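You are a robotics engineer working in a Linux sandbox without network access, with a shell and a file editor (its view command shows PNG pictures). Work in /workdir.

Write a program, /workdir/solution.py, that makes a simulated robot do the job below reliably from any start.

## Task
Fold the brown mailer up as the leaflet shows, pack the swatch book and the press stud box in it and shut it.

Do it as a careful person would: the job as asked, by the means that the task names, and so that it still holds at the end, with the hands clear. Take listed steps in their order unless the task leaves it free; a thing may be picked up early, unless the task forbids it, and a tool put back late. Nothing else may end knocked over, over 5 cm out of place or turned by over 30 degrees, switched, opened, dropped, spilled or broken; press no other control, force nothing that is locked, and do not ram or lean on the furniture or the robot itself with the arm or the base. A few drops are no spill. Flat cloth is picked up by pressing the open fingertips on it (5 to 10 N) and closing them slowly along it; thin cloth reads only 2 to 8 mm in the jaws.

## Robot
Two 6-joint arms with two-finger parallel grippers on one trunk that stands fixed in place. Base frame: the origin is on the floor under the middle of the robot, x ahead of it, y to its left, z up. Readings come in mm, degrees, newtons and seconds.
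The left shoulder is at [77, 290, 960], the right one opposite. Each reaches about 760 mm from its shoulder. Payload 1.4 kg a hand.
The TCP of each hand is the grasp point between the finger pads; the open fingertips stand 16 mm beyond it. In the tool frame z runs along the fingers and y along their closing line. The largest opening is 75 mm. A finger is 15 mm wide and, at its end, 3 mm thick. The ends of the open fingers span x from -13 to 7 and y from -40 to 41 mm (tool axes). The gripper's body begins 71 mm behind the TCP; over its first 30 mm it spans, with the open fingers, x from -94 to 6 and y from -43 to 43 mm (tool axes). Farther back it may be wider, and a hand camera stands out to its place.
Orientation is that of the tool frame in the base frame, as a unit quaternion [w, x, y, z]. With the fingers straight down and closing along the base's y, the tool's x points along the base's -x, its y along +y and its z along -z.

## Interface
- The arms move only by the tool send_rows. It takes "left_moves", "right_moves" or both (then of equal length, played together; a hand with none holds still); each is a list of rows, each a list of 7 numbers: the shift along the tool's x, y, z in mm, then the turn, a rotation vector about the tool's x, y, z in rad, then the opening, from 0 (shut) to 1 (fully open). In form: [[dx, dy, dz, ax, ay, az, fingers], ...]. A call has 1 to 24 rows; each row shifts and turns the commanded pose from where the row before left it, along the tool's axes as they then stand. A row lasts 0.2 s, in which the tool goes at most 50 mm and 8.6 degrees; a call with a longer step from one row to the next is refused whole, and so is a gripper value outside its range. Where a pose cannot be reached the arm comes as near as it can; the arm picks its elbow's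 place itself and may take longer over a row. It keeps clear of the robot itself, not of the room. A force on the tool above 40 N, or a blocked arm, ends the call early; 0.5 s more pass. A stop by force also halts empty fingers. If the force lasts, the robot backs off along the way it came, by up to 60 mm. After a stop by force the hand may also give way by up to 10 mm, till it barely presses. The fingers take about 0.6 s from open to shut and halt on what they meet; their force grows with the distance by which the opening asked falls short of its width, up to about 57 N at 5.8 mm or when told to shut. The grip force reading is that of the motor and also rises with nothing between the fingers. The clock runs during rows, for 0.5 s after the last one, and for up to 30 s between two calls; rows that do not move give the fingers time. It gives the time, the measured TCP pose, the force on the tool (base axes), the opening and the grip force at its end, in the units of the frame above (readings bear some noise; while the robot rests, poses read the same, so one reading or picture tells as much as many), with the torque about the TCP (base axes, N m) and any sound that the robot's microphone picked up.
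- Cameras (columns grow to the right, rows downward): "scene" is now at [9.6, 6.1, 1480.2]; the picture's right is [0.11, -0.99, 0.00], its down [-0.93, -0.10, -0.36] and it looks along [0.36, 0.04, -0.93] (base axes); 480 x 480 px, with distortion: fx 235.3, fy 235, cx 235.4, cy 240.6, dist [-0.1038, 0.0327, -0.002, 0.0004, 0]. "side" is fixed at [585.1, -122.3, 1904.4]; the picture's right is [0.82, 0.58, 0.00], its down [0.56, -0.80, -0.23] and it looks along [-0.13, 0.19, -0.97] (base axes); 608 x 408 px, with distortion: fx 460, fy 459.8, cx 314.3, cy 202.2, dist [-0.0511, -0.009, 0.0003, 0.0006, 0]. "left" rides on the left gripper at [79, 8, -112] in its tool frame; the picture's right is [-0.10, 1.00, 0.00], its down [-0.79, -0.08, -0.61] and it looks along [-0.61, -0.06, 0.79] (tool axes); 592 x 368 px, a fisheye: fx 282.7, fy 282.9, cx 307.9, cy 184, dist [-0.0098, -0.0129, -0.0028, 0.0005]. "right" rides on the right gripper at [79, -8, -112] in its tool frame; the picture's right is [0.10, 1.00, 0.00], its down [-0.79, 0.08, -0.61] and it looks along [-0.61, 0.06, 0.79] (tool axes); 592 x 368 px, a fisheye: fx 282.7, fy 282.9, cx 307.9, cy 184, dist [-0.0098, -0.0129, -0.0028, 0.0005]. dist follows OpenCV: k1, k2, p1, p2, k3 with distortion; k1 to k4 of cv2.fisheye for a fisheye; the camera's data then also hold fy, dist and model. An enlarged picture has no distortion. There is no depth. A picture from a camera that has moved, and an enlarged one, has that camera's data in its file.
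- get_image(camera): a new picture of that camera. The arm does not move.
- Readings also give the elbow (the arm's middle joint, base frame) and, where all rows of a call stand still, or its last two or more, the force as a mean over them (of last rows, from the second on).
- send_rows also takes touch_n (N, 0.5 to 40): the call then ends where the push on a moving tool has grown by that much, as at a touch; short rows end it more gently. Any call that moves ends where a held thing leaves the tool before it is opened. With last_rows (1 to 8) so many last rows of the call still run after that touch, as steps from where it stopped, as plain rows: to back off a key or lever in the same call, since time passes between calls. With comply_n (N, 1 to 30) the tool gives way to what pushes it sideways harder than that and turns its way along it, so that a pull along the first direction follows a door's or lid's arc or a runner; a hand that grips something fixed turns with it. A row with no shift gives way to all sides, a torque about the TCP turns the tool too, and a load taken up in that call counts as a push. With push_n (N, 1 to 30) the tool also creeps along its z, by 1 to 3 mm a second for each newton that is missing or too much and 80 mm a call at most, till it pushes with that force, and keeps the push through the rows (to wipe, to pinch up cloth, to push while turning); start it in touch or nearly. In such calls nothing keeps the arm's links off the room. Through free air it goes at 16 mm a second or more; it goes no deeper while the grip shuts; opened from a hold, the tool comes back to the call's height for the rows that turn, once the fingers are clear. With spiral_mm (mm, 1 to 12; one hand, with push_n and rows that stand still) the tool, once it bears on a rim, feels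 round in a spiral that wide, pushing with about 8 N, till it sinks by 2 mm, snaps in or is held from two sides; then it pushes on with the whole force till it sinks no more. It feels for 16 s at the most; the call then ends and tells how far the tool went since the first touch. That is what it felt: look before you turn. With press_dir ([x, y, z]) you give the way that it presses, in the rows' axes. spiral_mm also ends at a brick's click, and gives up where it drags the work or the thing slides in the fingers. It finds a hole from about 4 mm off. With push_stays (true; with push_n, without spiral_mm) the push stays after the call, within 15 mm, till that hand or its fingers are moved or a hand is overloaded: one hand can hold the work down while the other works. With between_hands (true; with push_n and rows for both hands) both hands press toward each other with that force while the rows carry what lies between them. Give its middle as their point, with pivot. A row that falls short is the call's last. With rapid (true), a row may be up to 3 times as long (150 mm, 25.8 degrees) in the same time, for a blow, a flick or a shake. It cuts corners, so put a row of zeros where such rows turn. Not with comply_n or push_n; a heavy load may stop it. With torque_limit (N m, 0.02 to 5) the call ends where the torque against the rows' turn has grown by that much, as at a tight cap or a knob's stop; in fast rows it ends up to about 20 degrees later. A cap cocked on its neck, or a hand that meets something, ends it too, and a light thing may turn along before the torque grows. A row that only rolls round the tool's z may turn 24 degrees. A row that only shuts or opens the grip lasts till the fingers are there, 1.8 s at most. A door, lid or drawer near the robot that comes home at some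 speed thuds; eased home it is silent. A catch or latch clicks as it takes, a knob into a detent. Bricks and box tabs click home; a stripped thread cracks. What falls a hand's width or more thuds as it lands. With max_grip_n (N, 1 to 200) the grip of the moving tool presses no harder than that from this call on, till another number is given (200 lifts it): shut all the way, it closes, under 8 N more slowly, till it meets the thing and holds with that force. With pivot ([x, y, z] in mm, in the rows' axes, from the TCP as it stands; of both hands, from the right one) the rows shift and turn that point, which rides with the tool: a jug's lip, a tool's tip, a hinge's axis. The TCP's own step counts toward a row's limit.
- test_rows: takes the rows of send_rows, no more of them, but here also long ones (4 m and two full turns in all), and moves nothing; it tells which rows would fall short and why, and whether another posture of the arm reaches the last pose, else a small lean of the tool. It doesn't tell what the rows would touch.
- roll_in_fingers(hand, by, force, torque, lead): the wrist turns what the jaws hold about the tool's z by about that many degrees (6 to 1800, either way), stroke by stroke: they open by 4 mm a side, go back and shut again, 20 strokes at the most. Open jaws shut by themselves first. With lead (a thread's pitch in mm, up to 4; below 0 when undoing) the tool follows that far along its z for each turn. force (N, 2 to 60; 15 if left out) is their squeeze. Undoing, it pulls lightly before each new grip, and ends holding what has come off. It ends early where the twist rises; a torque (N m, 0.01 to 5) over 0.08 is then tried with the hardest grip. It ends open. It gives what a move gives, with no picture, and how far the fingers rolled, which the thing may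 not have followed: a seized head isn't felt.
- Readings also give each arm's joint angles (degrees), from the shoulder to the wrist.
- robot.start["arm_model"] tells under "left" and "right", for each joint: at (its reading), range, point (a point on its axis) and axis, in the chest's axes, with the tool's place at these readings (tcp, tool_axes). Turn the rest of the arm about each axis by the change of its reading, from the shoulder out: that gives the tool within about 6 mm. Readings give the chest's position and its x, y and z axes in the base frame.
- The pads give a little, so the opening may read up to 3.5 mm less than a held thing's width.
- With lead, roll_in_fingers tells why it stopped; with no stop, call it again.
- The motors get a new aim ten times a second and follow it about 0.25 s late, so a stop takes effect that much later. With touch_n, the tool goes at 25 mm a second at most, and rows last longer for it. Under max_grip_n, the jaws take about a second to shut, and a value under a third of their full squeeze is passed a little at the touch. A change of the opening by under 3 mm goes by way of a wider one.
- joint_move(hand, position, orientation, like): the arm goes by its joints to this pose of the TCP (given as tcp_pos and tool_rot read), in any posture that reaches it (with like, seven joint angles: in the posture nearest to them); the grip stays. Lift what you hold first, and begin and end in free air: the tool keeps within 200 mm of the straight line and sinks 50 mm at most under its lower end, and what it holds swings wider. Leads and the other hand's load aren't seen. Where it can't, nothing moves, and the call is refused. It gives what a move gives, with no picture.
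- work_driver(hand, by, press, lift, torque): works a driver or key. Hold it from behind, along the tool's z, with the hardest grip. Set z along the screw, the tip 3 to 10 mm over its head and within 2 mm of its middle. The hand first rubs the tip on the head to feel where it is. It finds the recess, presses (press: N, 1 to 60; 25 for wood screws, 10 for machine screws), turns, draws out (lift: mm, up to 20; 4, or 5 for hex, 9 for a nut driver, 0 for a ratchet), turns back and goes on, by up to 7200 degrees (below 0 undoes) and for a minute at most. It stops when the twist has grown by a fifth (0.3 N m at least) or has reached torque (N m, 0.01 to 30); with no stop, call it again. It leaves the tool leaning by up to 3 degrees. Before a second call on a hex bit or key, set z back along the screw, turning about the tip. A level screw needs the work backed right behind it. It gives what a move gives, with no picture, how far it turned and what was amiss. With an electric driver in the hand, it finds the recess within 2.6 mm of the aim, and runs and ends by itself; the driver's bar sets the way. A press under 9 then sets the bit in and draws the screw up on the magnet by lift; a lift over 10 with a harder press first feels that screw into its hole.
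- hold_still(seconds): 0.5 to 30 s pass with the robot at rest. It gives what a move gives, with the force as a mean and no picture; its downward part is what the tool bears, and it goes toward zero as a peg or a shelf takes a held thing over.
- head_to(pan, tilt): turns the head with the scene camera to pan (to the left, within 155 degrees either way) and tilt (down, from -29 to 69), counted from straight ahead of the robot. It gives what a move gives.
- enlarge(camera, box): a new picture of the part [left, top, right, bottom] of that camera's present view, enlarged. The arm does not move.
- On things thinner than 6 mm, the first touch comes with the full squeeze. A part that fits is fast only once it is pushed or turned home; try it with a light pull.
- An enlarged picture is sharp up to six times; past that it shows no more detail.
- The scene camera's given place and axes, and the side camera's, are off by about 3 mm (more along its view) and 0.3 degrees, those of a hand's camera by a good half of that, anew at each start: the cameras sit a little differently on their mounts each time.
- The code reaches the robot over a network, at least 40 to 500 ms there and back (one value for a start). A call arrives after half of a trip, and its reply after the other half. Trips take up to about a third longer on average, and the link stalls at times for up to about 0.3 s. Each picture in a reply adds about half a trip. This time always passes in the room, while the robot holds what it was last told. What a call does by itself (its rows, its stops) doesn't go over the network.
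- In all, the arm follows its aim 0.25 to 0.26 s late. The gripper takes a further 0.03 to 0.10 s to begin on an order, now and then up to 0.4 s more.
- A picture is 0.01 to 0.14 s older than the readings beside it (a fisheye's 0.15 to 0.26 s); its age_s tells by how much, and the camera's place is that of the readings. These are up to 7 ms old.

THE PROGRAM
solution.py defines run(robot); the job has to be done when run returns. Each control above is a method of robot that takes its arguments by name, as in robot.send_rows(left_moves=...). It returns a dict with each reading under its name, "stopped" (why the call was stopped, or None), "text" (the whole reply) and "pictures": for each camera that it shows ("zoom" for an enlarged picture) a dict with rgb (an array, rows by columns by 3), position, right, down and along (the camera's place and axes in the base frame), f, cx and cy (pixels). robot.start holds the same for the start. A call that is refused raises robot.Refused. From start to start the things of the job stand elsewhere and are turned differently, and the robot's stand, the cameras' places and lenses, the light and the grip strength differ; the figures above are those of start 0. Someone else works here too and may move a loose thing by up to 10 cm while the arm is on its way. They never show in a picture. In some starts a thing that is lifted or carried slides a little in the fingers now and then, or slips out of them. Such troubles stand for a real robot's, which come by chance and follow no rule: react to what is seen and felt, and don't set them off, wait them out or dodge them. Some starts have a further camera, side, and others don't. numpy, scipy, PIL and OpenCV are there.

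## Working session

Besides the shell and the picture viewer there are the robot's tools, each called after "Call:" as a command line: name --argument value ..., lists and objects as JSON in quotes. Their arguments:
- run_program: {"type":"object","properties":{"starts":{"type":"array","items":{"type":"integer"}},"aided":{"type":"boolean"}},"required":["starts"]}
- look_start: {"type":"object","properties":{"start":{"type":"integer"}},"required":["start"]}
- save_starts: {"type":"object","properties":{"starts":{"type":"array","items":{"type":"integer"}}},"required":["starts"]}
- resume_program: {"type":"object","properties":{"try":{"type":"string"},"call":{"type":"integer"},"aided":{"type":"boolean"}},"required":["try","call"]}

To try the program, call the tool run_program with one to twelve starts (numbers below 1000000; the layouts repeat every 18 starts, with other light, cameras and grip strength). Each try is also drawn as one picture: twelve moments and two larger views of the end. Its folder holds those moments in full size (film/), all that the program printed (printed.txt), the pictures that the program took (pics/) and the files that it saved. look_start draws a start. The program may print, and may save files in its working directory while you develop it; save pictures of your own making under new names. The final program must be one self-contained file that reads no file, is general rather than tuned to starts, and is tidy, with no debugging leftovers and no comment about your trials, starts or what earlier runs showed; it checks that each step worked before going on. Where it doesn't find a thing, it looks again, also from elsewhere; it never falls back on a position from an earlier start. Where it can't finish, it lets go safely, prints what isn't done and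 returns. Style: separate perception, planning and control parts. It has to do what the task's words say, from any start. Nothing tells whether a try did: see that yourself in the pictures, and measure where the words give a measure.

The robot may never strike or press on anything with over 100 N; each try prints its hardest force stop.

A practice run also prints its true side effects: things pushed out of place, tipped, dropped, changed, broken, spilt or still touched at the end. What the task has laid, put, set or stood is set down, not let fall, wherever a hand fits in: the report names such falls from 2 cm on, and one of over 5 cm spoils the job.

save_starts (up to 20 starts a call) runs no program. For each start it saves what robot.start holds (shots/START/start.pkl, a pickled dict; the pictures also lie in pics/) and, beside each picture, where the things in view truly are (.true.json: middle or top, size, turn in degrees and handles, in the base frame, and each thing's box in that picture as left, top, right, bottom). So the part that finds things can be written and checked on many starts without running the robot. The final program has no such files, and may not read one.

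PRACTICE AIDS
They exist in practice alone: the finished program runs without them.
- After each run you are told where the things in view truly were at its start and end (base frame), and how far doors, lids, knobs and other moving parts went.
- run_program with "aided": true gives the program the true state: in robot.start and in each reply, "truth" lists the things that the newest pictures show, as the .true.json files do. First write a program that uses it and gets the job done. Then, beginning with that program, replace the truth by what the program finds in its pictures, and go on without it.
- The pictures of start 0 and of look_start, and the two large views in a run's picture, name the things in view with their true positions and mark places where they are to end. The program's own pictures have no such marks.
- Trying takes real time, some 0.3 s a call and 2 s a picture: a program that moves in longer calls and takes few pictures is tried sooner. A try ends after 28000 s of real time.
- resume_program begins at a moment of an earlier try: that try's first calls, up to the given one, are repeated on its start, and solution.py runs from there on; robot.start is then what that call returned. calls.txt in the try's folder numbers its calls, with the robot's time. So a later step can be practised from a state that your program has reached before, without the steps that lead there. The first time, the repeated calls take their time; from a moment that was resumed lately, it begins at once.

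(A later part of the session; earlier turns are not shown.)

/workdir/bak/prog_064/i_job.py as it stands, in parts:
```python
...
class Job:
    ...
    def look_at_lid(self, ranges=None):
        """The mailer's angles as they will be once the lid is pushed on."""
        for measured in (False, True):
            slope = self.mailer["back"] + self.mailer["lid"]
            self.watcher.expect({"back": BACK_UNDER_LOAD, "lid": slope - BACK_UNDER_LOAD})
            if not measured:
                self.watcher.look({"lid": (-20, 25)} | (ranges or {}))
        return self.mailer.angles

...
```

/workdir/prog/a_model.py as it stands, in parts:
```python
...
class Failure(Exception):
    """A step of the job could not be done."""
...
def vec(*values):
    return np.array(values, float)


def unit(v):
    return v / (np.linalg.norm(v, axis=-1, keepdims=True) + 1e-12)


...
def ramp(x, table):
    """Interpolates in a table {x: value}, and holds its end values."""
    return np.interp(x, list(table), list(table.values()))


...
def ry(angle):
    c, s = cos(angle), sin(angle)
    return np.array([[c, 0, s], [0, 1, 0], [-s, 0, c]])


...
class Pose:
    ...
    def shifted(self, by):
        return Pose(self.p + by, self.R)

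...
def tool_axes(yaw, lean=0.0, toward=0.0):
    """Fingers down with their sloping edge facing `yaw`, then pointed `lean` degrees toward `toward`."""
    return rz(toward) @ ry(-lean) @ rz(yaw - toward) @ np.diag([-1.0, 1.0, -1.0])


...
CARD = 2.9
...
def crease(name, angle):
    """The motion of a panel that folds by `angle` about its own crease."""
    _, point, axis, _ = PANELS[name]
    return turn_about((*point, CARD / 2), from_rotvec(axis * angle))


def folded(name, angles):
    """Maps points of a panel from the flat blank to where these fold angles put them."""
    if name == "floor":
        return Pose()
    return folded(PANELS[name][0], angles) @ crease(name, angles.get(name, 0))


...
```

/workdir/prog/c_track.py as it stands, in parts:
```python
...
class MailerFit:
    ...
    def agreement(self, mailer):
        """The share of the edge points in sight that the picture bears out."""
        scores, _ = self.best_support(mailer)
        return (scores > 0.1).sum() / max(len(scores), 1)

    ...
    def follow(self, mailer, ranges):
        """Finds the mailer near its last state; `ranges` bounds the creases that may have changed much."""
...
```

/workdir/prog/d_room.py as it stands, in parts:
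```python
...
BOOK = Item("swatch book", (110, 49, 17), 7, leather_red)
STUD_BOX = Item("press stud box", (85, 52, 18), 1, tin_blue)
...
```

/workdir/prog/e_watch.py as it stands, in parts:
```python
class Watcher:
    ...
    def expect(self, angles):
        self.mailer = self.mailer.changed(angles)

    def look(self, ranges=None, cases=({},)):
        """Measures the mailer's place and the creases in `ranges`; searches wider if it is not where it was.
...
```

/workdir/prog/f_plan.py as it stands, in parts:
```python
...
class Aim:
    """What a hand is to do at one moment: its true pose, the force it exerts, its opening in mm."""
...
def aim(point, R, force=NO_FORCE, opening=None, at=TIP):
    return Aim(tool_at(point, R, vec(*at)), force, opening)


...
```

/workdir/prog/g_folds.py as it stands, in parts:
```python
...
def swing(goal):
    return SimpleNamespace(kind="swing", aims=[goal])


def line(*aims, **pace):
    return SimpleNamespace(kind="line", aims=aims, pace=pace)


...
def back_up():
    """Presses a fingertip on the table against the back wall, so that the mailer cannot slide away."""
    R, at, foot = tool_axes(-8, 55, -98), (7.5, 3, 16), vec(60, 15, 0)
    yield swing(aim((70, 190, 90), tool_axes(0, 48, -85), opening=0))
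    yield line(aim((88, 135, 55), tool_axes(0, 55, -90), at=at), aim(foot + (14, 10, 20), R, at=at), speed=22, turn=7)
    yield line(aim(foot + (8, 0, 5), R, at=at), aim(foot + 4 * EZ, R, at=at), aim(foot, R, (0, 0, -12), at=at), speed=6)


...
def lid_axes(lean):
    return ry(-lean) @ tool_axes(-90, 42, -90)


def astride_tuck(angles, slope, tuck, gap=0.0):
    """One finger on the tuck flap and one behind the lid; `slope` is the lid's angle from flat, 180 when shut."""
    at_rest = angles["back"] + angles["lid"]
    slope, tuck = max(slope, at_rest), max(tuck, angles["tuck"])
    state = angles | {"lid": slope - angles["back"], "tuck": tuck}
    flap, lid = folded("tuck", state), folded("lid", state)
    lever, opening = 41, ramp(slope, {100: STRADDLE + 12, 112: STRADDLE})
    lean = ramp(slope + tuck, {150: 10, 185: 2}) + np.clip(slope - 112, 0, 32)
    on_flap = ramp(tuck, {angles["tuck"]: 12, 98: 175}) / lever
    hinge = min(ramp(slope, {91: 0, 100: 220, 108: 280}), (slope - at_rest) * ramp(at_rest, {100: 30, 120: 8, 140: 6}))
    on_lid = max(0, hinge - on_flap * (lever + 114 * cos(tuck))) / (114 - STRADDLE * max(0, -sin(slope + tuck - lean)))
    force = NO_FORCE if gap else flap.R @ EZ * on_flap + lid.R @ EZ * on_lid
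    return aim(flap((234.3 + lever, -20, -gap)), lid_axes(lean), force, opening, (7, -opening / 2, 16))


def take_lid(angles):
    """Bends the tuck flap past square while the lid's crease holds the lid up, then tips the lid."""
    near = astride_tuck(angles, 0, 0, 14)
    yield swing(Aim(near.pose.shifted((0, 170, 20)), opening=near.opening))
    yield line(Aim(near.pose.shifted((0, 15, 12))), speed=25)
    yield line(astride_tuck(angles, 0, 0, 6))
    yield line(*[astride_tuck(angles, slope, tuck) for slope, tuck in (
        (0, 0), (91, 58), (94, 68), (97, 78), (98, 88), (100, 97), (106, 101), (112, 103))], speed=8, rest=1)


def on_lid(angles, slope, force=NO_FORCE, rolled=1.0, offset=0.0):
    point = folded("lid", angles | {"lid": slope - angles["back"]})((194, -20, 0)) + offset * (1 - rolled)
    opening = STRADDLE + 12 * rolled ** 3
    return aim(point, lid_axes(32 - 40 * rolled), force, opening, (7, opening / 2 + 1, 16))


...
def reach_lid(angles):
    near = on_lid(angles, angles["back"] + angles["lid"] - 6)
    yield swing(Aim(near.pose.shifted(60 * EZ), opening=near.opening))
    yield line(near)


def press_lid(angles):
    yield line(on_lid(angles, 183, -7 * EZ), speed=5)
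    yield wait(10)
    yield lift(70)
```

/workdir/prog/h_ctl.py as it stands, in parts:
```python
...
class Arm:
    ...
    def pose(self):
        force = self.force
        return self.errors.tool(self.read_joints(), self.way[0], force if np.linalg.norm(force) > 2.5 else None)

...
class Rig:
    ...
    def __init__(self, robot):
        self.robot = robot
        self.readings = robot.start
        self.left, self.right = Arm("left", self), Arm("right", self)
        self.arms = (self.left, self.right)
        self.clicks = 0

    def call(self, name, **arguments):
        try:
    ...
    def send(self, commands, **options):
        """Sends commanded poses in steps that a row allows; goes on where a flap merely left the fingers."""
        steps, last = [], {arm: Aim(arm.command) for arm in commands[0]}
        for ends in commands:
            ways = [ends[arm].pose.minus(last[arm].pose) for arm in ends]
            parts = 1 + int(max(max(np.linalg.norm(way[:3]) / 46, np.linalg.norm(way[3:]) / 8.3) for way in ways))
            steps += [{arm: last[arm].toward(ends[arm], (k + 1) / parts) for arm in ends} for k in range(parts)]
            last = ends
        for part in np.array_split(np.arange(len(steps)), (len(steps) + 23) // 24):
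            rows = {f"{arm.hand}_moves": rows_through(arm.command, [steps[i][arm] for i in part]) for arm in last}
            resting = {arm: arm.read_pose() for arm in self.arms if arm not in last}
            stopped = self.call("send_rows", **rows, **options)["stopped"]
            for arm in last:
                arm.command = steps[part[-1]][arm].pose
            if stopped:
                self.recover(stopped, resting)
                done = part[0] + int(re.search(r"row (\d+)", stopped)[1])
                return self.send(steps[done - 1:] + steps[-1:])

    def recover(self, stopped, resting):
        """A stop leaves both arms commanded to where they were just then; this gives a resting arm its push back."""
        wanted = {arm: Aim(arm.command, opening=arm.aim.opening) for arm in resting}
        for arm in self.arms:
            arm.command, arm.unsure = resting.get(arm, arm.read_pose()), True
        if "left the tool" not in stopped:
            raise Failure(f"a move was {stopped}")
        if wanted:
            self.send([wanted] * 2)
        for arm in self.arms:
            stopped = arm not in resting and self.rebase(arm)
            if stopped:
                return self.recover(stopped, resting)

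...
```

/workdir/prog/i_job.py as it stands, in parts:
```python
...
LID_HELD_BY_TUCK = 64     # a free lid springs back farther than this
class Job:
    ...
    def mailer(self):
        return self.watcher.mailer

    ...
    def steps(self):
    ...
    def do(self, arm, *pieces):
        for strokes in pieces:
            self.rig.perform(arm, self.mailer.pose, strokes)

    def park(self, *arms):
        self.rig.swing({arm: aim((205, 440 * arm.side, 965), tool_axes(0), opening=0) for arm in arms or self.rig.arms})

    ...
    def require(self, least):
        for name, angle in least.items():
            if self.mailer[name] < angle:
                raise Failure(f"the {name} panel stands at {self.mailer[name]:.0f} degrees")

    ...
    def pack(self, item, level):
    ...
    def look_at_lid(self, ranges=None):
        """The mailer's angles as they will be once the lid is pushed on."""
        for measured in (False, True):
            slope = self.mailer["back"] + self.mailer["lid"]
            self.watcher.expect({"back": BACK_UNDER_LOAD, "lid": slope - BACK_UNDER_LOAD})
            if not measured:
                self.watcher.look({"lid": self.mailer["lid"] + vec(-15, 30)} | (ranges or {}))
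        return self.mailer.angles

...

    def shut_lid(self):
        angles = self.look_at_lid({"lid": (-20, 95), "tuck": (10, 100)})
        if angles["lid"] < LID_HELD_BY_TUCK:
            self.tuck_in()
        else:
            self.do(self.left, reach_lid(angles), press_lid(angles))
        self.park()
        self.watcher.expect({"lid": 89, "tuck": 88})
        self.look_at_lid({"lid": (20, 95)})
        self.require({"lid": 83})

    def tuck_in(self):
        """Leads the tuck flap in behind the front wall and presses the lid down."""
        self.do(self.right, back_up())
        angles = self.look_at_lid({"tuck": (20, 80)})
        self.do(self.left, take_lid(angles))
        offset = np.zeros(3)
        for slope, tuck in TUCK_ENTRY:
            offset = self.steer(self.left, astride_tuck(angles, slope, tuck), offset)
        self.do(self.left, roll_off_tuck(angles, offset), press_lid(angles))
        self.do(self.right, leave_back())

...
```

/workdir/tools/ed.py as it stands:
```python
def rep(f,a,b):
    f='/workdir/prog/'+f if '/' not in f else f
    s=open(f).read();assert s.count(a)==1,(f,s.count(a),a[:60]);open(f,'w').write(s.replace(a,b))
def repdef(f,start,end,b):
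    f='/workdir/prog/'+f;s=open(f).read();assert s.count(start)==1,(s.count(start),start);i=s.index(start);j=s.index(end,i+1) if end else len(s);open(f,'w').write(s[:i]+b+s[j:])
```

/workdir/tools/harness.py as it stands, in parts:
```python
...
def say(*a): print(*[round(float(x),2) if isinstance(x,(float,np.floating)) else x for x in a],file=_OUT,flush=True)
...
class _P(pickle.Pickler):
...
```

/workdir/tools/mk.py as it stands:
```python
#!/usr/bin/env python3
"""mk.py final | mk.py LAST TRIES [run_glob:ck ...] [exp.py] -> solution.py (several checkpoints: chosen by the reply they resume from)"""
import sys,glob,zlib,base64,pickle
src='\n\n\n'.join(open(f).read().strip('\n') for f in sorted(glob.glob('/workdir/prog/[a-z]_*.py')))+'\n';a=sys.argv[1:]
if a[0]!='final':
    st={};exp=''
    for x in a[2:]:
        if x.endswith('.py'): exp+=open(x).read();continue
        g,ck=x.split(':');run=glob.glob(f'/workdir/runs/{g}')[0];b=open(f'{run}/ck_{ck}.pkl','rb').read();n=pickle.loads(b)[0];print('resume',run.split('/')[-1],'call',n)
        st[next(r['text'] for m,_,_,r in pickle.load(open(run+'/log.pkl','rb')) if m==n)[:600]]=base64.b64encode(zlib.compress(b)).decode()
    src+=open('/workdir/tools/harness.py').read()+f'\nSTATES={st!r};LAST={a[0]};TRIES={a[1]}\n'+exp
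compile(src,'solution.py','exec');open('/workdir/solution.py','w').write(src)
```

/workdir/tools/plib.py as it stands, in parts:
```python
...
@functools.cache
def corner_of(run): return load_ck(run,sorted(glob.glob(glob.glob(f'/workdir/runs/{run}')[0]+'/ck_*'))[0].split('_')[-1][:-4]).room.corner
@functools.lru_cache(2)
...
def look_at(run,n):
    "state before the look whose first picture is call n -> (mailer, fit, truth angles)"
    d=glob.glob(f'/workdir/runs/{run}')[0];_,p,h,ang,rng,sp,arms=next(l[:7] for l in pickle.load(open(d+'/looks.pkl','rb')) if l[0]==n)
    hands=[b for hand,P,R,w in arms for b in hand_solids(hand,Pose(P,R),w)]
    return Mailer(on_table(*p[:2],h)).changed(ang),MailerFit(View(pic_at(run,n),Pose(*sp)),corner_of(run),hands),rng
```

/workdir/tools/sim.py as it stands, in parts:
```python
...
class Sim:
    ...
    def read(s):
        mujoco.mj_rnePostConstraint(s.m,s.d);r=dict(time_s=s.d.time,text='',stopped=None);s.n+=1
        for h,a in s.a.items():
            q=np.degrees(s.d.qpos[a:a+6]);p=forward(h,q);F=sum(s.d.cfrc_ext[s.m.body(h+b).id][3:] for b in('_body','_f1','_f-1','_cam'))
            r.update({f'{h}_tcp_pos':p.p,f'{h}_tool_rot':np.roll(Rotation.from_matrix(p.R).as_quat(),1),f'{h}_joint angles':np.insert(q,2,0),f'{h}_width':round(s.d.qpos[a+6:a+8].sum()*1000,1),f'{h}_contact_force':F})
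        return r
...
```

View /workdir/pics/m.png

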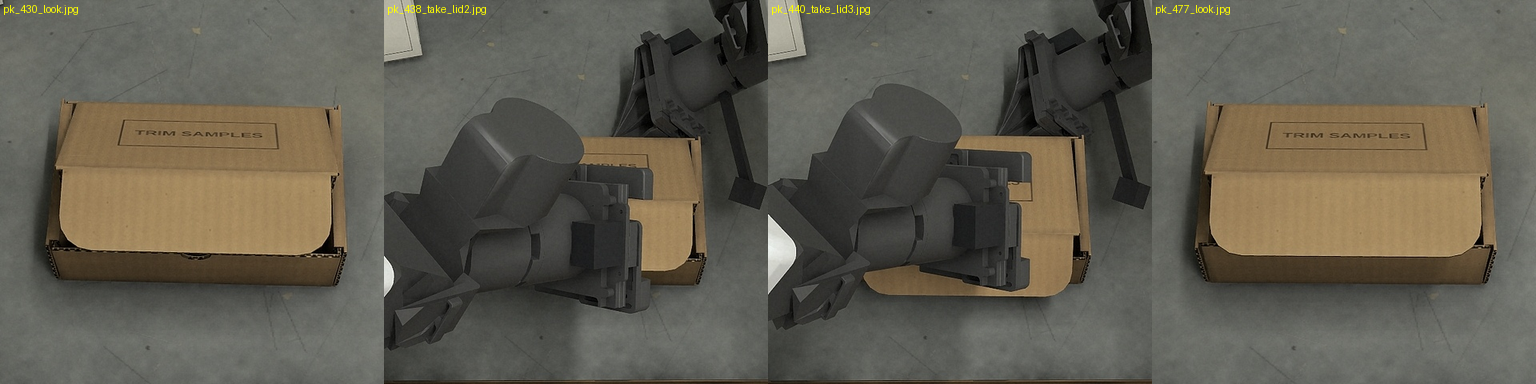

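```bash
cd /workdir && python3 - <<'E'
exec(open('tools/ed.py').read())
rep('g_folds.py','''def take_lid(angles):''','''def crimp_tuck(angles):
    """Bends the tuck flap of a half-shut lid by pushing its free edge toward the lid's crease."""
    def at_edge(tuck, beyond=0.0, force=0.0):
        point = folded("tuck", angles | {"tuck": tuck})((290 + beyond, -20, 0))
        return aim(point, lid_axes(ramp(tuck, {50: -20, 120: 2})), force * unit(vec(59, -20, 62) - point), 0, (2, 4, 0))

    yield swing(Aim(at_edge(60, 25).pose.shifted((0, 170, 20)), opening=0))
    yield line(at_edge(60, 25), speed=25)
    yield line(*[at_edge(tuck, force=ramp(tuck, {60: 0, 115: 3.3})) for tuck in range(60, 126, 8)], speed=6, rest=10)
    yield line(*map(at_edge, range(120, 65, -10)), at_edge(60, 25), speed=8)
    yield line(Aim(at_edge(60, 25).pose.shifted((0, 170, 20))), speed=25)


def take_lid(angles):''')
rep('i_job.py','''        self.do(self.right, back_up())
        angles = self.look_at_lid({"tuck": (20, 80)})
''','''        self.do(self.right, back_up())
        if self.mailer["lid"] > 20:
            self.do(self.left, crimp_tuck(self.mailer.angles))
            self.watcher.expect({"tuck": 72})
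        angles = self.look_at_lid({"tuck": (20, 85)})
''')
E
echo "PEEK={('crimp_tuck',2),('crimp_tuck',3),('take_lid',2),('take_lid',3),('roll_off_tuck',0),('press_lid',1),('',0)}" > exp/pk.py; tools/mk.py 10 1 067_start91:h exp/pk.py; head -2 runs/067*/calls.txt; diff <(sort /tmp/reg0.txt) <(sed 's/ LID[0-9]*//g' /tmp/reg1.txt | sort) | grep '^>'; grep -o "LID[0-9]*" /tmp/reg1.txt | tr '\n' ' '
```

```text
resume 067_start91 call 429
1 0.8 s joint_move
2 1.5 s joint_move
LID91 LID92 LID91 LID91 LID93 LID91 LID91 LID90 LID92 LID65 LID93 LID88 LID92 LID89 LID92 LID93 LID93 LID91 LID89 LID94 LID94 
```

Call:
resume_program --try "067_start91" --call 429 --aided true

```text
start 91: the program ran to its end; ended at 1028 s after 69 calls; force stops 0; side effects: none; picture: runs/068_start91/film.png
truly, at the start (base frame, mm): brown mailer middle [400.0, 24.0, 741.0], turned -99.0 degrees; swatch book middle [398.0, 350.0, 748.0], turned 32.0 degrees; brown mailer inside top [404.0, 23.0, 743.0], turned -99.0 degrees; press stud box middle [481.0, -319.0, 749.0], turned -173.0 degrees; brown mailer right front ear middle [294.0, -87.0, 741.0], turned to -0.0 degrees (shut 90.0, open 0.0); brown mailer right outer wall middle [380.0, -109.0, 741.0], turned to -0.0 degrees (shut 90.0, open 0.0); brown mailer right wall top middle [375.0, -142.0, 741.0], turned to 0.0 degrees (shut 90.0, open 0.0); brown mailer right inner wall middle [370.0, -175.0, 741.0], turned to 0.0 degrees (shut 90.0, open 0.0); brown mailer front wall middle [312.0, 37.0, 741.0], turned to 0.0 degrees (shut 90.0, open 0.0); brown mailer right back ear middle [468.0, -114.0, 741.0], turned to 0.0 degrees (shut 90.0, open 0.0); brown mailer back wall middle [489.0, 10.0, 741.0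], turned to -0.0 degrees (shut 90.0, open 0.0); brown mailer right lid wing middle [559.0, -116.0, 741.0], turned to 0.0 degrees (shut 90.0, open 0.0); brown mailer left front ear middle [332.0, 162.0, 741.0], turned to -0.0 degrees (shut 90.0, open 0.0); brown mailer lid middle [576.0, -3.0, 741.0], turned to -0.0 degrees (shut 90.0, open 0.0); brown mailer left outer wall middle [421.0, 156.0, 741.0], turned to -0.0 degrees (shut 90.0, open 0.0); mailer leaflet middle [645.0, 399.0, 873.0], turned -77.0 degrees
truly, at the end (base frame, mm): brown mailer middle [400.0, 7.0, 741.0], turned -99.0 degrees; swatch book middle [405.0, 4.0, 751.0], turned -99.0 degrees; brown mailer inside top [404.0, 6.0, 743.0], turned -99.0 degrees; press stud box middle [404.0, 8.0, 769.0], turned 82.0 degrees; brown mailer left front ear middle [382.0, 111.0, 771.0], turned to 89.5 degrees (shut 90.0, open 0.0); brown mailer left lid wing middle [411.0, 96.0, 818.0], turned to 95.9 degrees (shut 90.0, open 0.0); brown mailer left wall top middle [415.0, 106.0, 802.0], turned to 92.4 degrees (shut 90.0, open 0.0); brown mailer right wall top middle [385.0, -93.0, 802.0], turned to 92.1 degrees (shut 90.0, open 0.0); brown mailer right lid wing middle [383.0, -82.0, 818.0], turned to 96.2 degrees (shut 90.0, open 0.0); brown mailer right front ear middle [352.0, -87.0, 771.0], turned to 89.5 degrees (shut 90.0, open 0.0); brown mailer left outer wall middle [416.0, 109.0, 772.0], turned to 89.6 degrees (shut 90.0, open 0.0); brown mailer right outer wall middle [384.0, -96.0, 772.0], turned to 89.6 degrees (shut 90.0, open 0.0); brown mailer left inner wall middle [415.0, 102.0, 772.0], turned to 87.0 degrees (shut 90.0, open 0.0); brown mailer right inner wall middle [385.0, -89.0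, 772.0], turned to 87.2 degrees (shut 90.0, open 0.0)
truly, parts that move: brown mailer right front ear turns from 90 (shut) to 0 (open) degrees: -0 at the start, -0 to 89.6 on the way, 89.5 at the end; brown mailer right outer wall turns from 90 (shut) to 0 (open) degrees: -0 at the start, -0 to 89.6 on the way, 89.6 at the end; brown mailer right wall top turns from 90 (shut) to 0 (open) degrees: 0 at the start, 0 to 92.8 on the way, 92.1 at the end; brown mailer right inner wall turns from 90 (shut) to 0 (open) degrees: 0 at the start, 0 to 87.2 on the way, 87.2 at the end; brown mailer front wall turns from 90 (shut) to 0 (open) degrees: 0 at the start, 0 to 88.4 on the way, 88.4 at the end; brown mailer right back ear turns from 90 (shut) to 0 (open) degrees: 0 at the start, 0 to 89.5 on the way, 89.5 at the end; brown mailer back wall turns from 90 (shut) to 0 (open) degrees: -0 at the start, -0 to 91.3 on the way, 91.3 at the end; brown mailer right lid wing turns from 90 (shut) to 0 (open) degrees: 0 at the start, 0 to 96.4 on the way, 96.2 at the end
```

```bash
cd /workdir && cat runs/068*/out.txt | cut -c1-150; cat runs/068*/det.txt | sed 's/ L[bfw].*//; s/ w .*//' | tr -s ' ' | awk '/^ /{printf "%s",$0;next}{printf "\n%s",$0}' | sed -n '5,36p'
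```

```text
[430] 397,6,-1 [-2.  2.  1.] 0.89 lid=52 tuck=76
[442] 401,8,-8 [-1.  1. -0.] 0.97 lid=52 tuck=52
[488] 399,7,-8 [-1.  0.  1.] 0.78 lid=57
!! FAIL 488 the lid panel stands at 57 degrees
!! GAVE UP shut the lid the lid panel stands at 57 degrees
434 l crimp_tuck 0 swing tip [-111. 138. 108.] err [ 5. 0. -3.] F [ 0.4 0.3 -1.2]
435 l crimp_tuck 1 line tip [-114. -34. 90.] err [ 2. -2. -0.] F [-0.2 -0.2 -0.2]
437 l crimp_tuck 2 line tip [-59. -20. 63.] err [-17. 13. -1.] F [10.6 -5.5 -8.3] crimp_tuck2 F=87 B=91 lid=61 tuck=97
439 l crimp_tuck 3 line tip [-113. -32. 91.] err [ 3. -0. 1.] F [-0.5 0.4 0.7] crimp_tuck3 F=87 B=90 lid=51 tuck=59
441 l crimp_tuck 4 line tip [-115. 138. 111.] err [0. 0. 0.] F [-0.4 -0.6 -0.1]
443 l take_lid 0 swing tip [-57. 144. 178.] err [ 2. -1. 4.] F [-0.3 -0.3 -0.7]
444 l take_lid 1 line tip [-58. -11. 164.] err [ 2. -1. -2.] F [ 0.7 -1.3 -0.4]
445 l take_lid 2 line tip [-56. -24. 145.] err [ 1. 1. -1.] F [-0.1 0.1 -2.1] take_lid2 F=87 B=90 lid=51 tuck=59
447 l take_lid 3 line tip [-32. -22. 112.] err [3. 3. 0.] F [ 2.1 -0.1 -0.8] take_lid3 F=87 B=90 lid=74 tuck=58
449 l 0 line tip [-33. -23. 110.] err [ 0. 2. -1.] F [ 4.4 -1.4 -1.9] 0 F=87 B=90 lid=74 tuck=58
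451 l 0 line tip [-15. -20. 120.] err [17. 5. 8.] F [ 0.2 0.1 -0.8] 0 F=87 B=90 lid=67 tuck=58
453 l 0 line tip [-18. -18. 121.] err [27. 7. 17.] F [-1.8 -0.3 -0.3] 0 F=87 B=90 lid=68 tuck=58
455 l 0 line tip [-27. -19. 115.] err [28. 6. 19.] F [-1.6 -0.3 -0.8] 0 F=87 B=90 lid=72 tuck=58
457 l 0 line tip [-29. -19. 108.] err [28. 6. 17.] F [-0.6 -0.1 -1.8] 0 F=87 B=90 lid=76 tuck=58
459 l 0 line tip [-29. -19. 107.] err [28. 6. 16.] F [-0.5 -0.5 -1.4] 0 F=87 B=90 lid=77 tuck=58
461 l 0 line tip [-32. -19. 99.] err [27. 6. 18.] F [ 0.1 -0.6 -2.3] 0 F=87 B=90 lid=81 tuck=58
463 l 0 line tip [-32. -20. 93.] err [28. 5. 21.] F [-0.7 0.5 -2.1] 0 F=87 B=90 lid=84 tuck=53
465 l 0 line tip [-32. -20. 92.] err [29. 5. 23.] F [ 0.4 -1.1 -2. ] 0 F=87 B=90 lid=84 tuck=51
467 l 0 line tip [-29. -25. 91.] err [34. 0. 30.] F [-0.7 -0.2 -1.9] 0 F=87 B=90 lid=85 tuck=46
469 l 0 line tip [-27. -25. 93.] err [40. -0. 40.] F [ 0.1 -3.4 -5.8] 0 F=87 B=90 lid=86 tuck=43
471 l 0 line tip [-26. -29. 93.] err [44. -3. 45.] F [ 0.5 -2.2 -5.7] 0 F=87 B=90 lid=86 tuck=41
473 l 0 line tip [-24. -32. 93.] err [49. -6. 53.] F [ 1.7 -3.3 -7.9] 0 F=87 B=90 lid=86 tuck=37
475 l 0 line tip [-23. -32. 94.] err [49. -7. 54.] F [ 1.5 -2.8 -8.1] 0 F=87 B=90 lid=86 tuck=37
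477 l 0 line tip [-23. -32. 93.] err [49. -6. 53.] F [ 1.1 -2.8 -7.6] 0 F=87 B=90 lid=86 tuck=37
479 l roll_off_tuck 0 line tip [-45. -26. 76.] err [-2. -1. -6.] F [ 0.3 0.7 -2.3] roll_off_tuck0 F=88 B=91 lid=85 tuck=45
481 l press_lid 0 line tip [-45. -27. 77.] err [-1. -2. 8.] F [ 1.9 -2.6 -12.1]
482 l press_lid 1 wait tip [-45. -28. 77.] err [-1. -3. 8.] F [ 2.1 -1.3 -11.5] press_lid1 F=88 B=91 lid=86 tuck=39
484 l press_lid 2 lift tip [-44. -27. 141.] err [ 0. -1. 3.] F [ 0.1 0.3 -0.5]
485 r leave_back 0 lift tip [66. -8. 35.] err [ 1. -1. 3.] F [-1.5 -1. 0.8]
486 r leave_back 1 line tip [ 102. -191. 71.] err [ 2. -1. 1.] F [-0.6 -0.5 1.1]
```

```bash
cd /workdir && python3 - <<'E'
exec(open('tools/ed.py').read())
rep('g_folds.py','''        point = folded("tuck", angles | {"tuck": tuck})((290 + beyond, -20, 0))
        return aim(point, lid_axes(ramp(tuck, {50: -20, 120: 2})), force * unit(vec(59, -20, 62) - point), 0, (2, 4, 0))
''','''        point = folded("tuck", angles | {"lid": angles["lid"] - (tuck - 60) / 4, "tuck": tuck})((290 + beyond, -20, 0))
        return aim(point, lid_axes(ramp(tuck, {60: -15, 120: -5})), force * unit(vec(59, -20, 72) - point), 0, (2, 3, 6))
''')
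E
cat > /tmp/l.py <<'E'
exec(open('/workdir/tools/plib.py').read())
from multiprocessing import Pool
def one(d):
    run=d.split('/')[-1];o=[]
    for l in pickle.load(open(d+'/looks.pkl','rb')):
        if l[4] and tuple(l[4].get('lid',()))==(20,95):
            m,fit,rng=look_at(run,l[0])
            for r in ({'back':(83,93),'lid':(20,95)},):
                k=fit.follow(m,r);o.append('%.0f+%.0f %.2f'%(k['back'],k['lid'],fit.agreement(k)))
    return run[-3:]+' '+' '.join(o)
with Pool(2) as p: print(*p.map(one,glob.glob('/workdir/runs/06[3578]*'),1),sep='; ')
E
python3 /tmp/l.py; echo "PEEK={('crimp_tuck',2),('crimp_tuck',3),('take_lid',2),('take_lid',3),('roll_off_tuck',0),('press_lid',1),('',0)}" > exp/pk.py; tools/mk.py 10 1 067_start91:h exp/pk.py
cat > tools/d.sh <<'E'
#!/bin/bash
cat /workdir/runs/$1*/out.txt | cut -c1-150; cat /workdir/runs/$1*/det.txt | sed 's/ L[bfw].*//; s/ w .*//' | tr -s ' ' | awk '/^ /{printf "%s",$0;next}{printf "\n%s",$0}' | sed -n "$2"
E
chmod +x tools/d.sh
```

```text
resume 067_start91 call 429multiprocessing.pool.RemoteTraceback: 
"""
Traceback (most recent call last):
  File "/tmp/l.py", line 7, in one
    m,fit,rng=look_at(run,l[0])
              ~~~~~~~^^^^^^^^^^
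  File "<string>", line 24, in look_at
  File "<string>", line 11, in corner_of
IndexError: list index out of range
"""

The above exception was the direct cause of the following exception:

Traceback (most recent call last):
  File "/tmp/l.py", line 11, in <module>
    with Pool(2) as p: print(*p.map(one,glob.glob('/workdir/runs/06[3578]*'),1),sep='; ')
                              ~~~~~^^^^^^^^^^^^^^^^^^^^^^^^^^^^^^^^^^^^^^^^^^^^
IndexError: list index out of range
```

Call:
resume_program --try "067_start91" --call 429 --aided true

```text
start 91: the program ran to its end; ended at 1033 s after 77 calls; force stops 0; side effects: none; picture: runs/069_start91/film.png
truly, at the start (base frame, mm): brown mailer middle [400.0, 24.0, 741.0], turned -99.0 degrees; swatch book middle [398.0, 350.0, 748.0], turned 32.0 degrees; brown mailer inside top [404.0, 23.0, 743.0], turned -99.0 degrees; press stud box middle [481.0, -319.0, 749.0], turned -173.0 degrees; brown mailer right front ear middle [294.0, -87.0, 741.0], turned to -0.0 degrees (shut 90.0, open 0.0); brown mailer right outer wall middle [380.0, -109.0, 741.0], turned to -0.0 degrees (shut 90.0, open 0.0); brown mailer right wall top middle [375.0, -142.0, 741.0], turned to 0.0 degrees (shut 90.0, open 0.0); brown mailer right inner wall middle [370.0, -175.0, 741.0], turned to 0.0 degrees (shut 90.0, open 0.0); brown mailer front wall middle [312.0, 37.0, 741.0], turned to 0.0 degrees (shut 90.0, open 0.0); brown mailer right back ear middle [468.0, -114.0, 741.0], turned to 0.0 degrees (shut 90.0, open 0.0); brown mailer back wall middle [489.0, 10.0, 741.0], turned to -0.0 degrees (shut 90.0, open 0.0); brown mailer right lid wing middle [559.0, -116.0, 741.0], turned to 0.0 degrees (shut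 90.0, open 0.0); brown mailer left front ear middle [332.0, 162.0, 741.0], turned to -0.0 degrees (shut 90.0, open 0.0); brown mailer lid middle [576.0, -3.0, 741.0], turned to -0.0 degrees (shut 90.0, open 0.0); brown mailer left outer wall middle [421.0, 156.0, 741.0], turned to -0.0 degrees (shut 90.0, open 0.0); mailer leaflet middle [645.0, 399.0, 873.0], turned -77.0 degrees
truly, at the end (base frame, mm): brown mailer middle [398.0, -5.0, 741.0], turned -92.0 degrees; swatch book middle [404.0, -7.0, 751.0], turned -92.0 degrees; brown mailer inside top [402.0, -5.0, 743.0], turned -92.0 degrees; press stud box middle [402.0, -2.0, 769.0], turned 88.0 degrees; brown mailer right wall top middle [394.0, -105.0, 802.0], turned to 92.2 degrees (shut 90.0, open 0.0); brown mailer right front ear middle [360.0, -103.0, 772.0], turned to 89.5 degrees (shut 90.0, open 0.0); brown mailer right lid wing middle [393.0, -94.0, 818.0], turned to 96.1 degrees (shut 90.0, open 0.0); brown mailer left front ear middle [367.0, 97.0, 772.0], turned to 89.5 degrees (shut 90.0, open 0.0); brown mailer left wall top middle [402.0, 96.0, 802.0], turned to 92.4 degrees (shut 90.0, open 0.0); brown mailer left lid wing middle [400.0, 85.0, 818.0], turned to 95.9 degrees (shut 90.0, open 0.0); brown mailer right outer wall middle [394.0, -108.0, 772.0], turned to 89.5 degrees (shut 90.0, open 0.0); brown mailer left outer wall middle [402.0, 99.0, 772.0], turned to 89.5 degrees (shut 90.0, open 0.0); brown mailer right inner wall middle [394.0, -101.0, 772.0], turned to 87.2 degrees (shut 90.0, open 0.0); brown mailer left inner wall middle [402.0, 92.0, 772.0], turned to 87.0 degrees (shut 90.0, open 0.0)
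truly, parts that move: brown mailer right front ear turns from 90 (shut) to 0 (open) degrees: -0 at the start, -0 to 89.5 on the way, 89.5 at the end; brown mailer right outer wall turns from 90 (shut) to 0 (open) degrees: -0 at the start, -0 to 89.6 on the way, 89.5 at the end; brown mailer right wall top turns from 90 (shut) to 0 (open) degrees: 0 at the start, 0 to 92.5 on the way, 92.2 at the end; brown mailer right inner wall turns from 90 (shut) to 0 (open) degrees: 0 at the start, 0 to 87.2 on the way, 87.2 at the end; brown mailer front wall turns from 90 (shut) to 0 (open) degrees: 0 at the start, 0 to 86.5 on the way, 86.5 at the end; brown mailer right back ear turns from 90 (shut) to 0 (open) degrees: 0 at the start, 0 to 0 on the way, 0 at the end; brown mailer back wall turns from 90 (shut) to 0 (open) degrees: -0 at the start, -0 to 91.2 on the way, 90 at the end; brown mailer right lid wing turns from 90 (shut) to 0 (open) degrees: 0 at the start, 0 to 96.3 on the way, 96.1 at the end
```

```bash
cd /workdir && tools/d.sh 069 '7,8p;12,19p'
```

```text
[430] 398,6,-1 [-1.  2.  1.] 0.88 lid=52 tuck=76
[442] 399,7,-2 [-1.  2.  1.] 0.93 lid=44 tuck=63
[496] 397,-3,-2 [-1.  2.  0.] 0.78 lid=54
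!! FAIL 496 the lid panel stands at 53 degrees
!! GAVE UP shut the lid the lid panel stands at 53 degrees
437 l crimp_tuck 2 line tip [-26. -29. 102.] err [ 9. -1. 7.] F [ 4.5 -1.6 -3.8] crimp_tuck2 F=86 B=91 lid=27 tuck=119
439 l crimp_tuck 3 line tip [-112. -29. 96.] err [ 1. -1. 2.] F [-0.9 0.1 0. ] crimp_tuck3 F=86 B=91 lid=44 tuck=67 Lo=90 Lt=93 Li=87 Rfe=90 Rw=96 Ro=90 Rt=92 Ri=87
445 l take_lid 2 line tip [-43. -26. 154.] err [ 3. -1. 2.] F [ 0.1 -0.1 -0.1] take_lid2 F=86 B=91 lid=44 tuck=67
447 l take_lid 3 line tip [-29. -20. 117.] err [-2. 5. -6.] F [ 2.7 -1.4 -1.8] take_lid3 F=86 B=91 lid=67 tuck=84
449 l 0 line tip [-28. -21. 116.] err [-2. 4. -6.] F [ 4.6 -0.5 -1.6] 0 F=86 B=91 lid=69 tuck=84
451 l 0 line tip [-24. -22. 123.] err [ 1. 3. -4.] F [ 2.9 0. -0.9] 0 F=86 B=91 lid=68 tuck=82
453 l 0 line tip [-22. -24. 126.] err [3. 1. 0.] F [ 2.6 0.1 -2.5] 0 F=86 B=91 lid=68 tuck=82
455 l 0 line tip [-23. -23. 122.] err [5. 2. 1.] F [ 3.4 0.2 -2.5] 0 F=86 B=91 lid=70 tuck=80
457 l 0 line tip [-24. -24. 119.] err [4. 1. 1.] F [ 4.3 0.4 -3.2] 0 F=86 B=91 lid=72 tuck=80
459 l 0 line tip [-34. -25. 107.] err [-0. 0. -0.] F [ 3.5 0.8 -2.8] 0 F=86 B=91 lid=76 tuck=78
```

```bash
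cd /workdir; python3 - <<'E'
exec(open('tools/ed.py').read())
old=open('bak/prog_064/g_folds.py').read()
repdef('g_folds.py','def astride_tuck(','def on_lid(',old[old.index('def astride_tuck('):old.index('def press_lid(')])
rep('i_job.py','''self.watcher.look({"lid": self.mailer["lid"] + vec(-15, 30)} | (ranges or {}))''','''self.watcher.look({"lid": (-20, 25)} | (ranges or {}))''')
repdef('i_job.py','    def shut_lid(','        self.do(self.left, take_lid(','''    def shut_lid(self):
        angles = self.look_at_lid({"lid": (-20, 95), "tuck": (10, 100)})
        if angles["lid"] < 20:
            self.tuck_in()
        elif angles["lid"] > LID_HELD_BY_TUCK:
            self.do(self.left, reach_lid(angles), press_lid(angles))
        else:
            raise Failure("the lid hangs half open")
        self.park()
        self.watcher.expect({"back": 89, "lid": 92, "tuck": 86})
        self.watcher.look({"back": (84, 93), "lid": (20, 98)})
        self.require({"lid": 83})

    def tuck_in(self):
        """Leads the tuck flap in behind the front wall and presses the lid down."""
        self.do(self.right, back_up())
        angles = self.look_at_lid({"tuck": (20, 80)})
''')
E
sed -i "s/def corner_of(run): return/def corner_of(run): return corner_of('065_start91') if run[:3] in('068','069') else/" tools/plib.py; sed -i "s/k=fit.follow(m,r)/k=fit.follow(m.changed({'back':89,'lid':92,'tuck':86}),r)/; s/(83,93),'lid':(20,95)/(84,93),'lid':(20,98)/; s/06\[3578\]/06[35789]/" /tmp/l.py; python3 /tmp/l.py
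```

```text
115 91+93 0.91; 102 91+91 0.97; t73 88+94 0.95; 103 91+91 0.96; t88 92+90 0.93; t91 90+54 0.78; t96 88+95 0.98; t91 90+93 0.93; t79 89+93 0.91; t93 86+97 0.81; t77 ; 124 91+90 0.91; t85 87+96 0.83; t72 90+93 0.98; t89 91+91 0.99; t91 91+57 0.78; 117 91+91 0.97; t75 90+93 0.94; t94 89+94 0.95; 107 87+98 0.84; t82 89+93 0.93; t91 91+53 0.86 91+85 0.64 91+56 0.76; 101 91+92 0.97; t86 89+94 0.97; 113 89+93 0.97
```

```bash
cd /workdir && sed -i "s/k=fit.follow(m.changed({'back':89,'lid':92,'tuck':86}),r)/k=max((fit.follow(m.changed(c),r) for c in ({'back':89,'lid':92,'tuck':86},{'lid':53,'tuck':53})),key=fit.evidence)/" /tmp/l.py; time python3 /tmp/l.py
```

```text
115 91+93 0.91; 102 91+91 0.97; t73 88+94 0.95; 103 91+91 0.96; t88 92+90 0.93; t91 90+54 0.85; t96 88+95 0.98; t91 90+93 0.93; t79 89+93 0.91; t93 86+97 0.81; t77 ; 124 91+90 0.91; t85 87+96 0.83; t72 90+93 0.98; t89 91+91 0.99; t91 91+53 0.86; 117 91+91 0.97; t75 90+93 0.94; t94 89+94 0.95; 107 87+98 0.84; t82 89+93 0.93; t91 91+53 0.86 91+53 0.82 91+53 0.81; 101 91+92 0.97; t86 89+94 0.97; 113 89+93 0.97
real	1m32.208s
user	2m54.721s
sys	0m5.989s
```

```bash
cd /workdir && python3 - <<'E'
exec(open('tools/ed.py').read())
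rep('i_job.py','''        self.watcher.expect({"back": 89, "lid": 92, "tuck": 86})
        self.watcher.look({"back": (84, 93), "lid": (20, 98)})
''','''        shut, sprung = {"back": 89, "lid": 92, "tuck": 86}, {"lid": 53, "tuck": 53}
        self.watcher.look({"back": (84, 93), "lid": (20, 98)}, [shut, sprung])
''')
rep('h_ctl.py','''        self.clicks = 0

''','''        self.clicks = self.stops_in_a_row = 0

''')
rep('h_ctl.py','''                return self.send(steps[done - 1:] + steps[-1:])
''','''                self.send(steps[done - 1:] + steps[-1:])
                self.stops_in_a_row = 0
                return
''')
E
git diff 2>/dev/null | head -0; sed -n '/def send(/,/def grip(/p' prog/h_ctl.py | head -5
```

```text
    def send(self, commands, **options):
        """Sends commanded poses in steps that a row allows; goes on where a flap merely left the fingers."""
        steps, last = [], {arm: Aim(arm.command) for arm in commands[0]}
        for ends in commands:
            ways = [ends[arm].pose.minus(last[arm].pose) for arm in ends]
```

```bash
cd /workdir && python3 - <<'E'
exec(open('tools/ed.py').read())
rep('h_ctl.py','''self.clicks = self.stops_in_a_row = 0''','''self.clicks = 0''')
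rep('h_ctl.py','''                self.send(steps[done - 1:] + steps[-1:])
                self.stops_in_a_row = 0
                return
''','''                return self.send(steps[done - 1:] + steps[-1:], patience - 1)
''')
rep('h_ctl.py','def send(self, commands, **options)','def send(self, commands, patience=15, **options)')
rep('h_ctl.py','                self.recover(stopped, resting)\n','                self.recover(stopped, resting, patience)\n')
rep('h_ctl.py','def recover(self, stopped, resting)','def recover(self, stopped, resting, patience)')
rep('h_ctl.py','''not in stopped:''','''not in stopped or not patience:''')
rep('h_ctl.py','self.send([wanted] * 2)','self.send([wanted] * 2, patience - 1)')
rep('h_ctl.py','return self.recover(stopped, resting)','return self.recover(stopped, resting, patience - 1)')
E
cat > exp/drop.py <<'E'
PEEK=set()
_lay=lay_in
def dropper(y):
    def lay(item,level):
        R=ry(-14)@tool_axes(-90);at=lambda y,**k:aim((-8-12*y/235,y,100),R,**k)
        yield swing(at(235))
        yield line(at(y+25),at(0,opening=66),speed=25,rest=3)
        yield line(at(235),speed=25)
    return lay
def experiment(job):
    global lay_in
    for (item,level),y in zip(((BOOK,CARD),(STUD_BOX,20)),DROPS):
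        lay_in=dropper(y)
        try: job.pack(item,level)
        except Failure as f: say(f)
        b=io.BytesIO();_P(b).dump(JOB);k=7+(item is STUD_BOX);pickle.dump((SPY.n,k,b.getvalue()),open(f'ck_d{k}.pkl','wb'));say('CK d',k,SPY.n)
    lay_in=_lay
E
echo "DROPS=(70,115)" > exp/pk.py; tools/mk.py 6 1 065_start91:6 exp/drop.py exp/pk.py
```

```text
resume 065_start91 call 290
```

```bash
cd /workdir; ls; ls prog exp bak | head -150; wc -l prog/*.py solution.py; cat exp/drop.py exp/pk.py
```

```text
bak
exp
pics
prog
runs
shots
solution.py
src
start0
tools
bak:
final_064.py
prog_046
prog_051
prog_054
prog_059
prog_062
prog_063
prog_064
src_ctx6

exp:
drop.py
e1.py
e10.py
e11.py
e12.py
e13.py
e14.py
e15.py
e16.py
e17.py
e18.py
e19.py
e2.py
e20.py
e21.py
e22.py
e23.py
e24.py
e25.py
e26.py
e3.py
e4.py
e5.py
e6.py
e7.py
e8.py
e9.py
half.py
nopeek.py
pk.py
x56.py

prog:
a_model.py
b_see.py
c_track.py
d_room.py
e_watch.py
f_plan.py
g_folds.py
h_ctl.py
i_job.py
   433 prog/a_model.py
   200 prog/b_see.py
   151 prog/c_track.py
    79 prog/d_room.py
    85 prog/e_watch.py
   158 prog/f_plan.py
   469 prog/g_folds.py
   235 prog/h_ctl.py
   439 prog/i_job.py
  2370 solution.py
  4619 total
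PEEK=set()
_lay=lay_in
def dropper(y):
    def lay(item,level):
        R=ry(-14)@tool_axes(-90);at=lambda y,**k:aim((-8-12*y/235,y,100),R,**k)
        yield swing(at(235))
        yield line(at(y+25),at(0,opening=66),speed=25,rest=3)
        yield line(at(235),speed=25)
    return lay
def experiment(job):
    global lay_in
    for (item,level),y in zip(((BOOK,CARD),(STUD_BOX,20)),DROPS):
        lay_in=dropper(y)
        try: job.pack(item,level)
        except Failure as f: say(f)
        b=io.BytesIO();_P(b).dump(JOB);k=7+(item is STUD_BOX);pickle.dump((SPY.n,k,b.getvalue()),open(f'ck_d{k}.pkl','wb'));say('CK d',k,SPY.n)
    lay_in=_lay
DROPS=(70,115)
```

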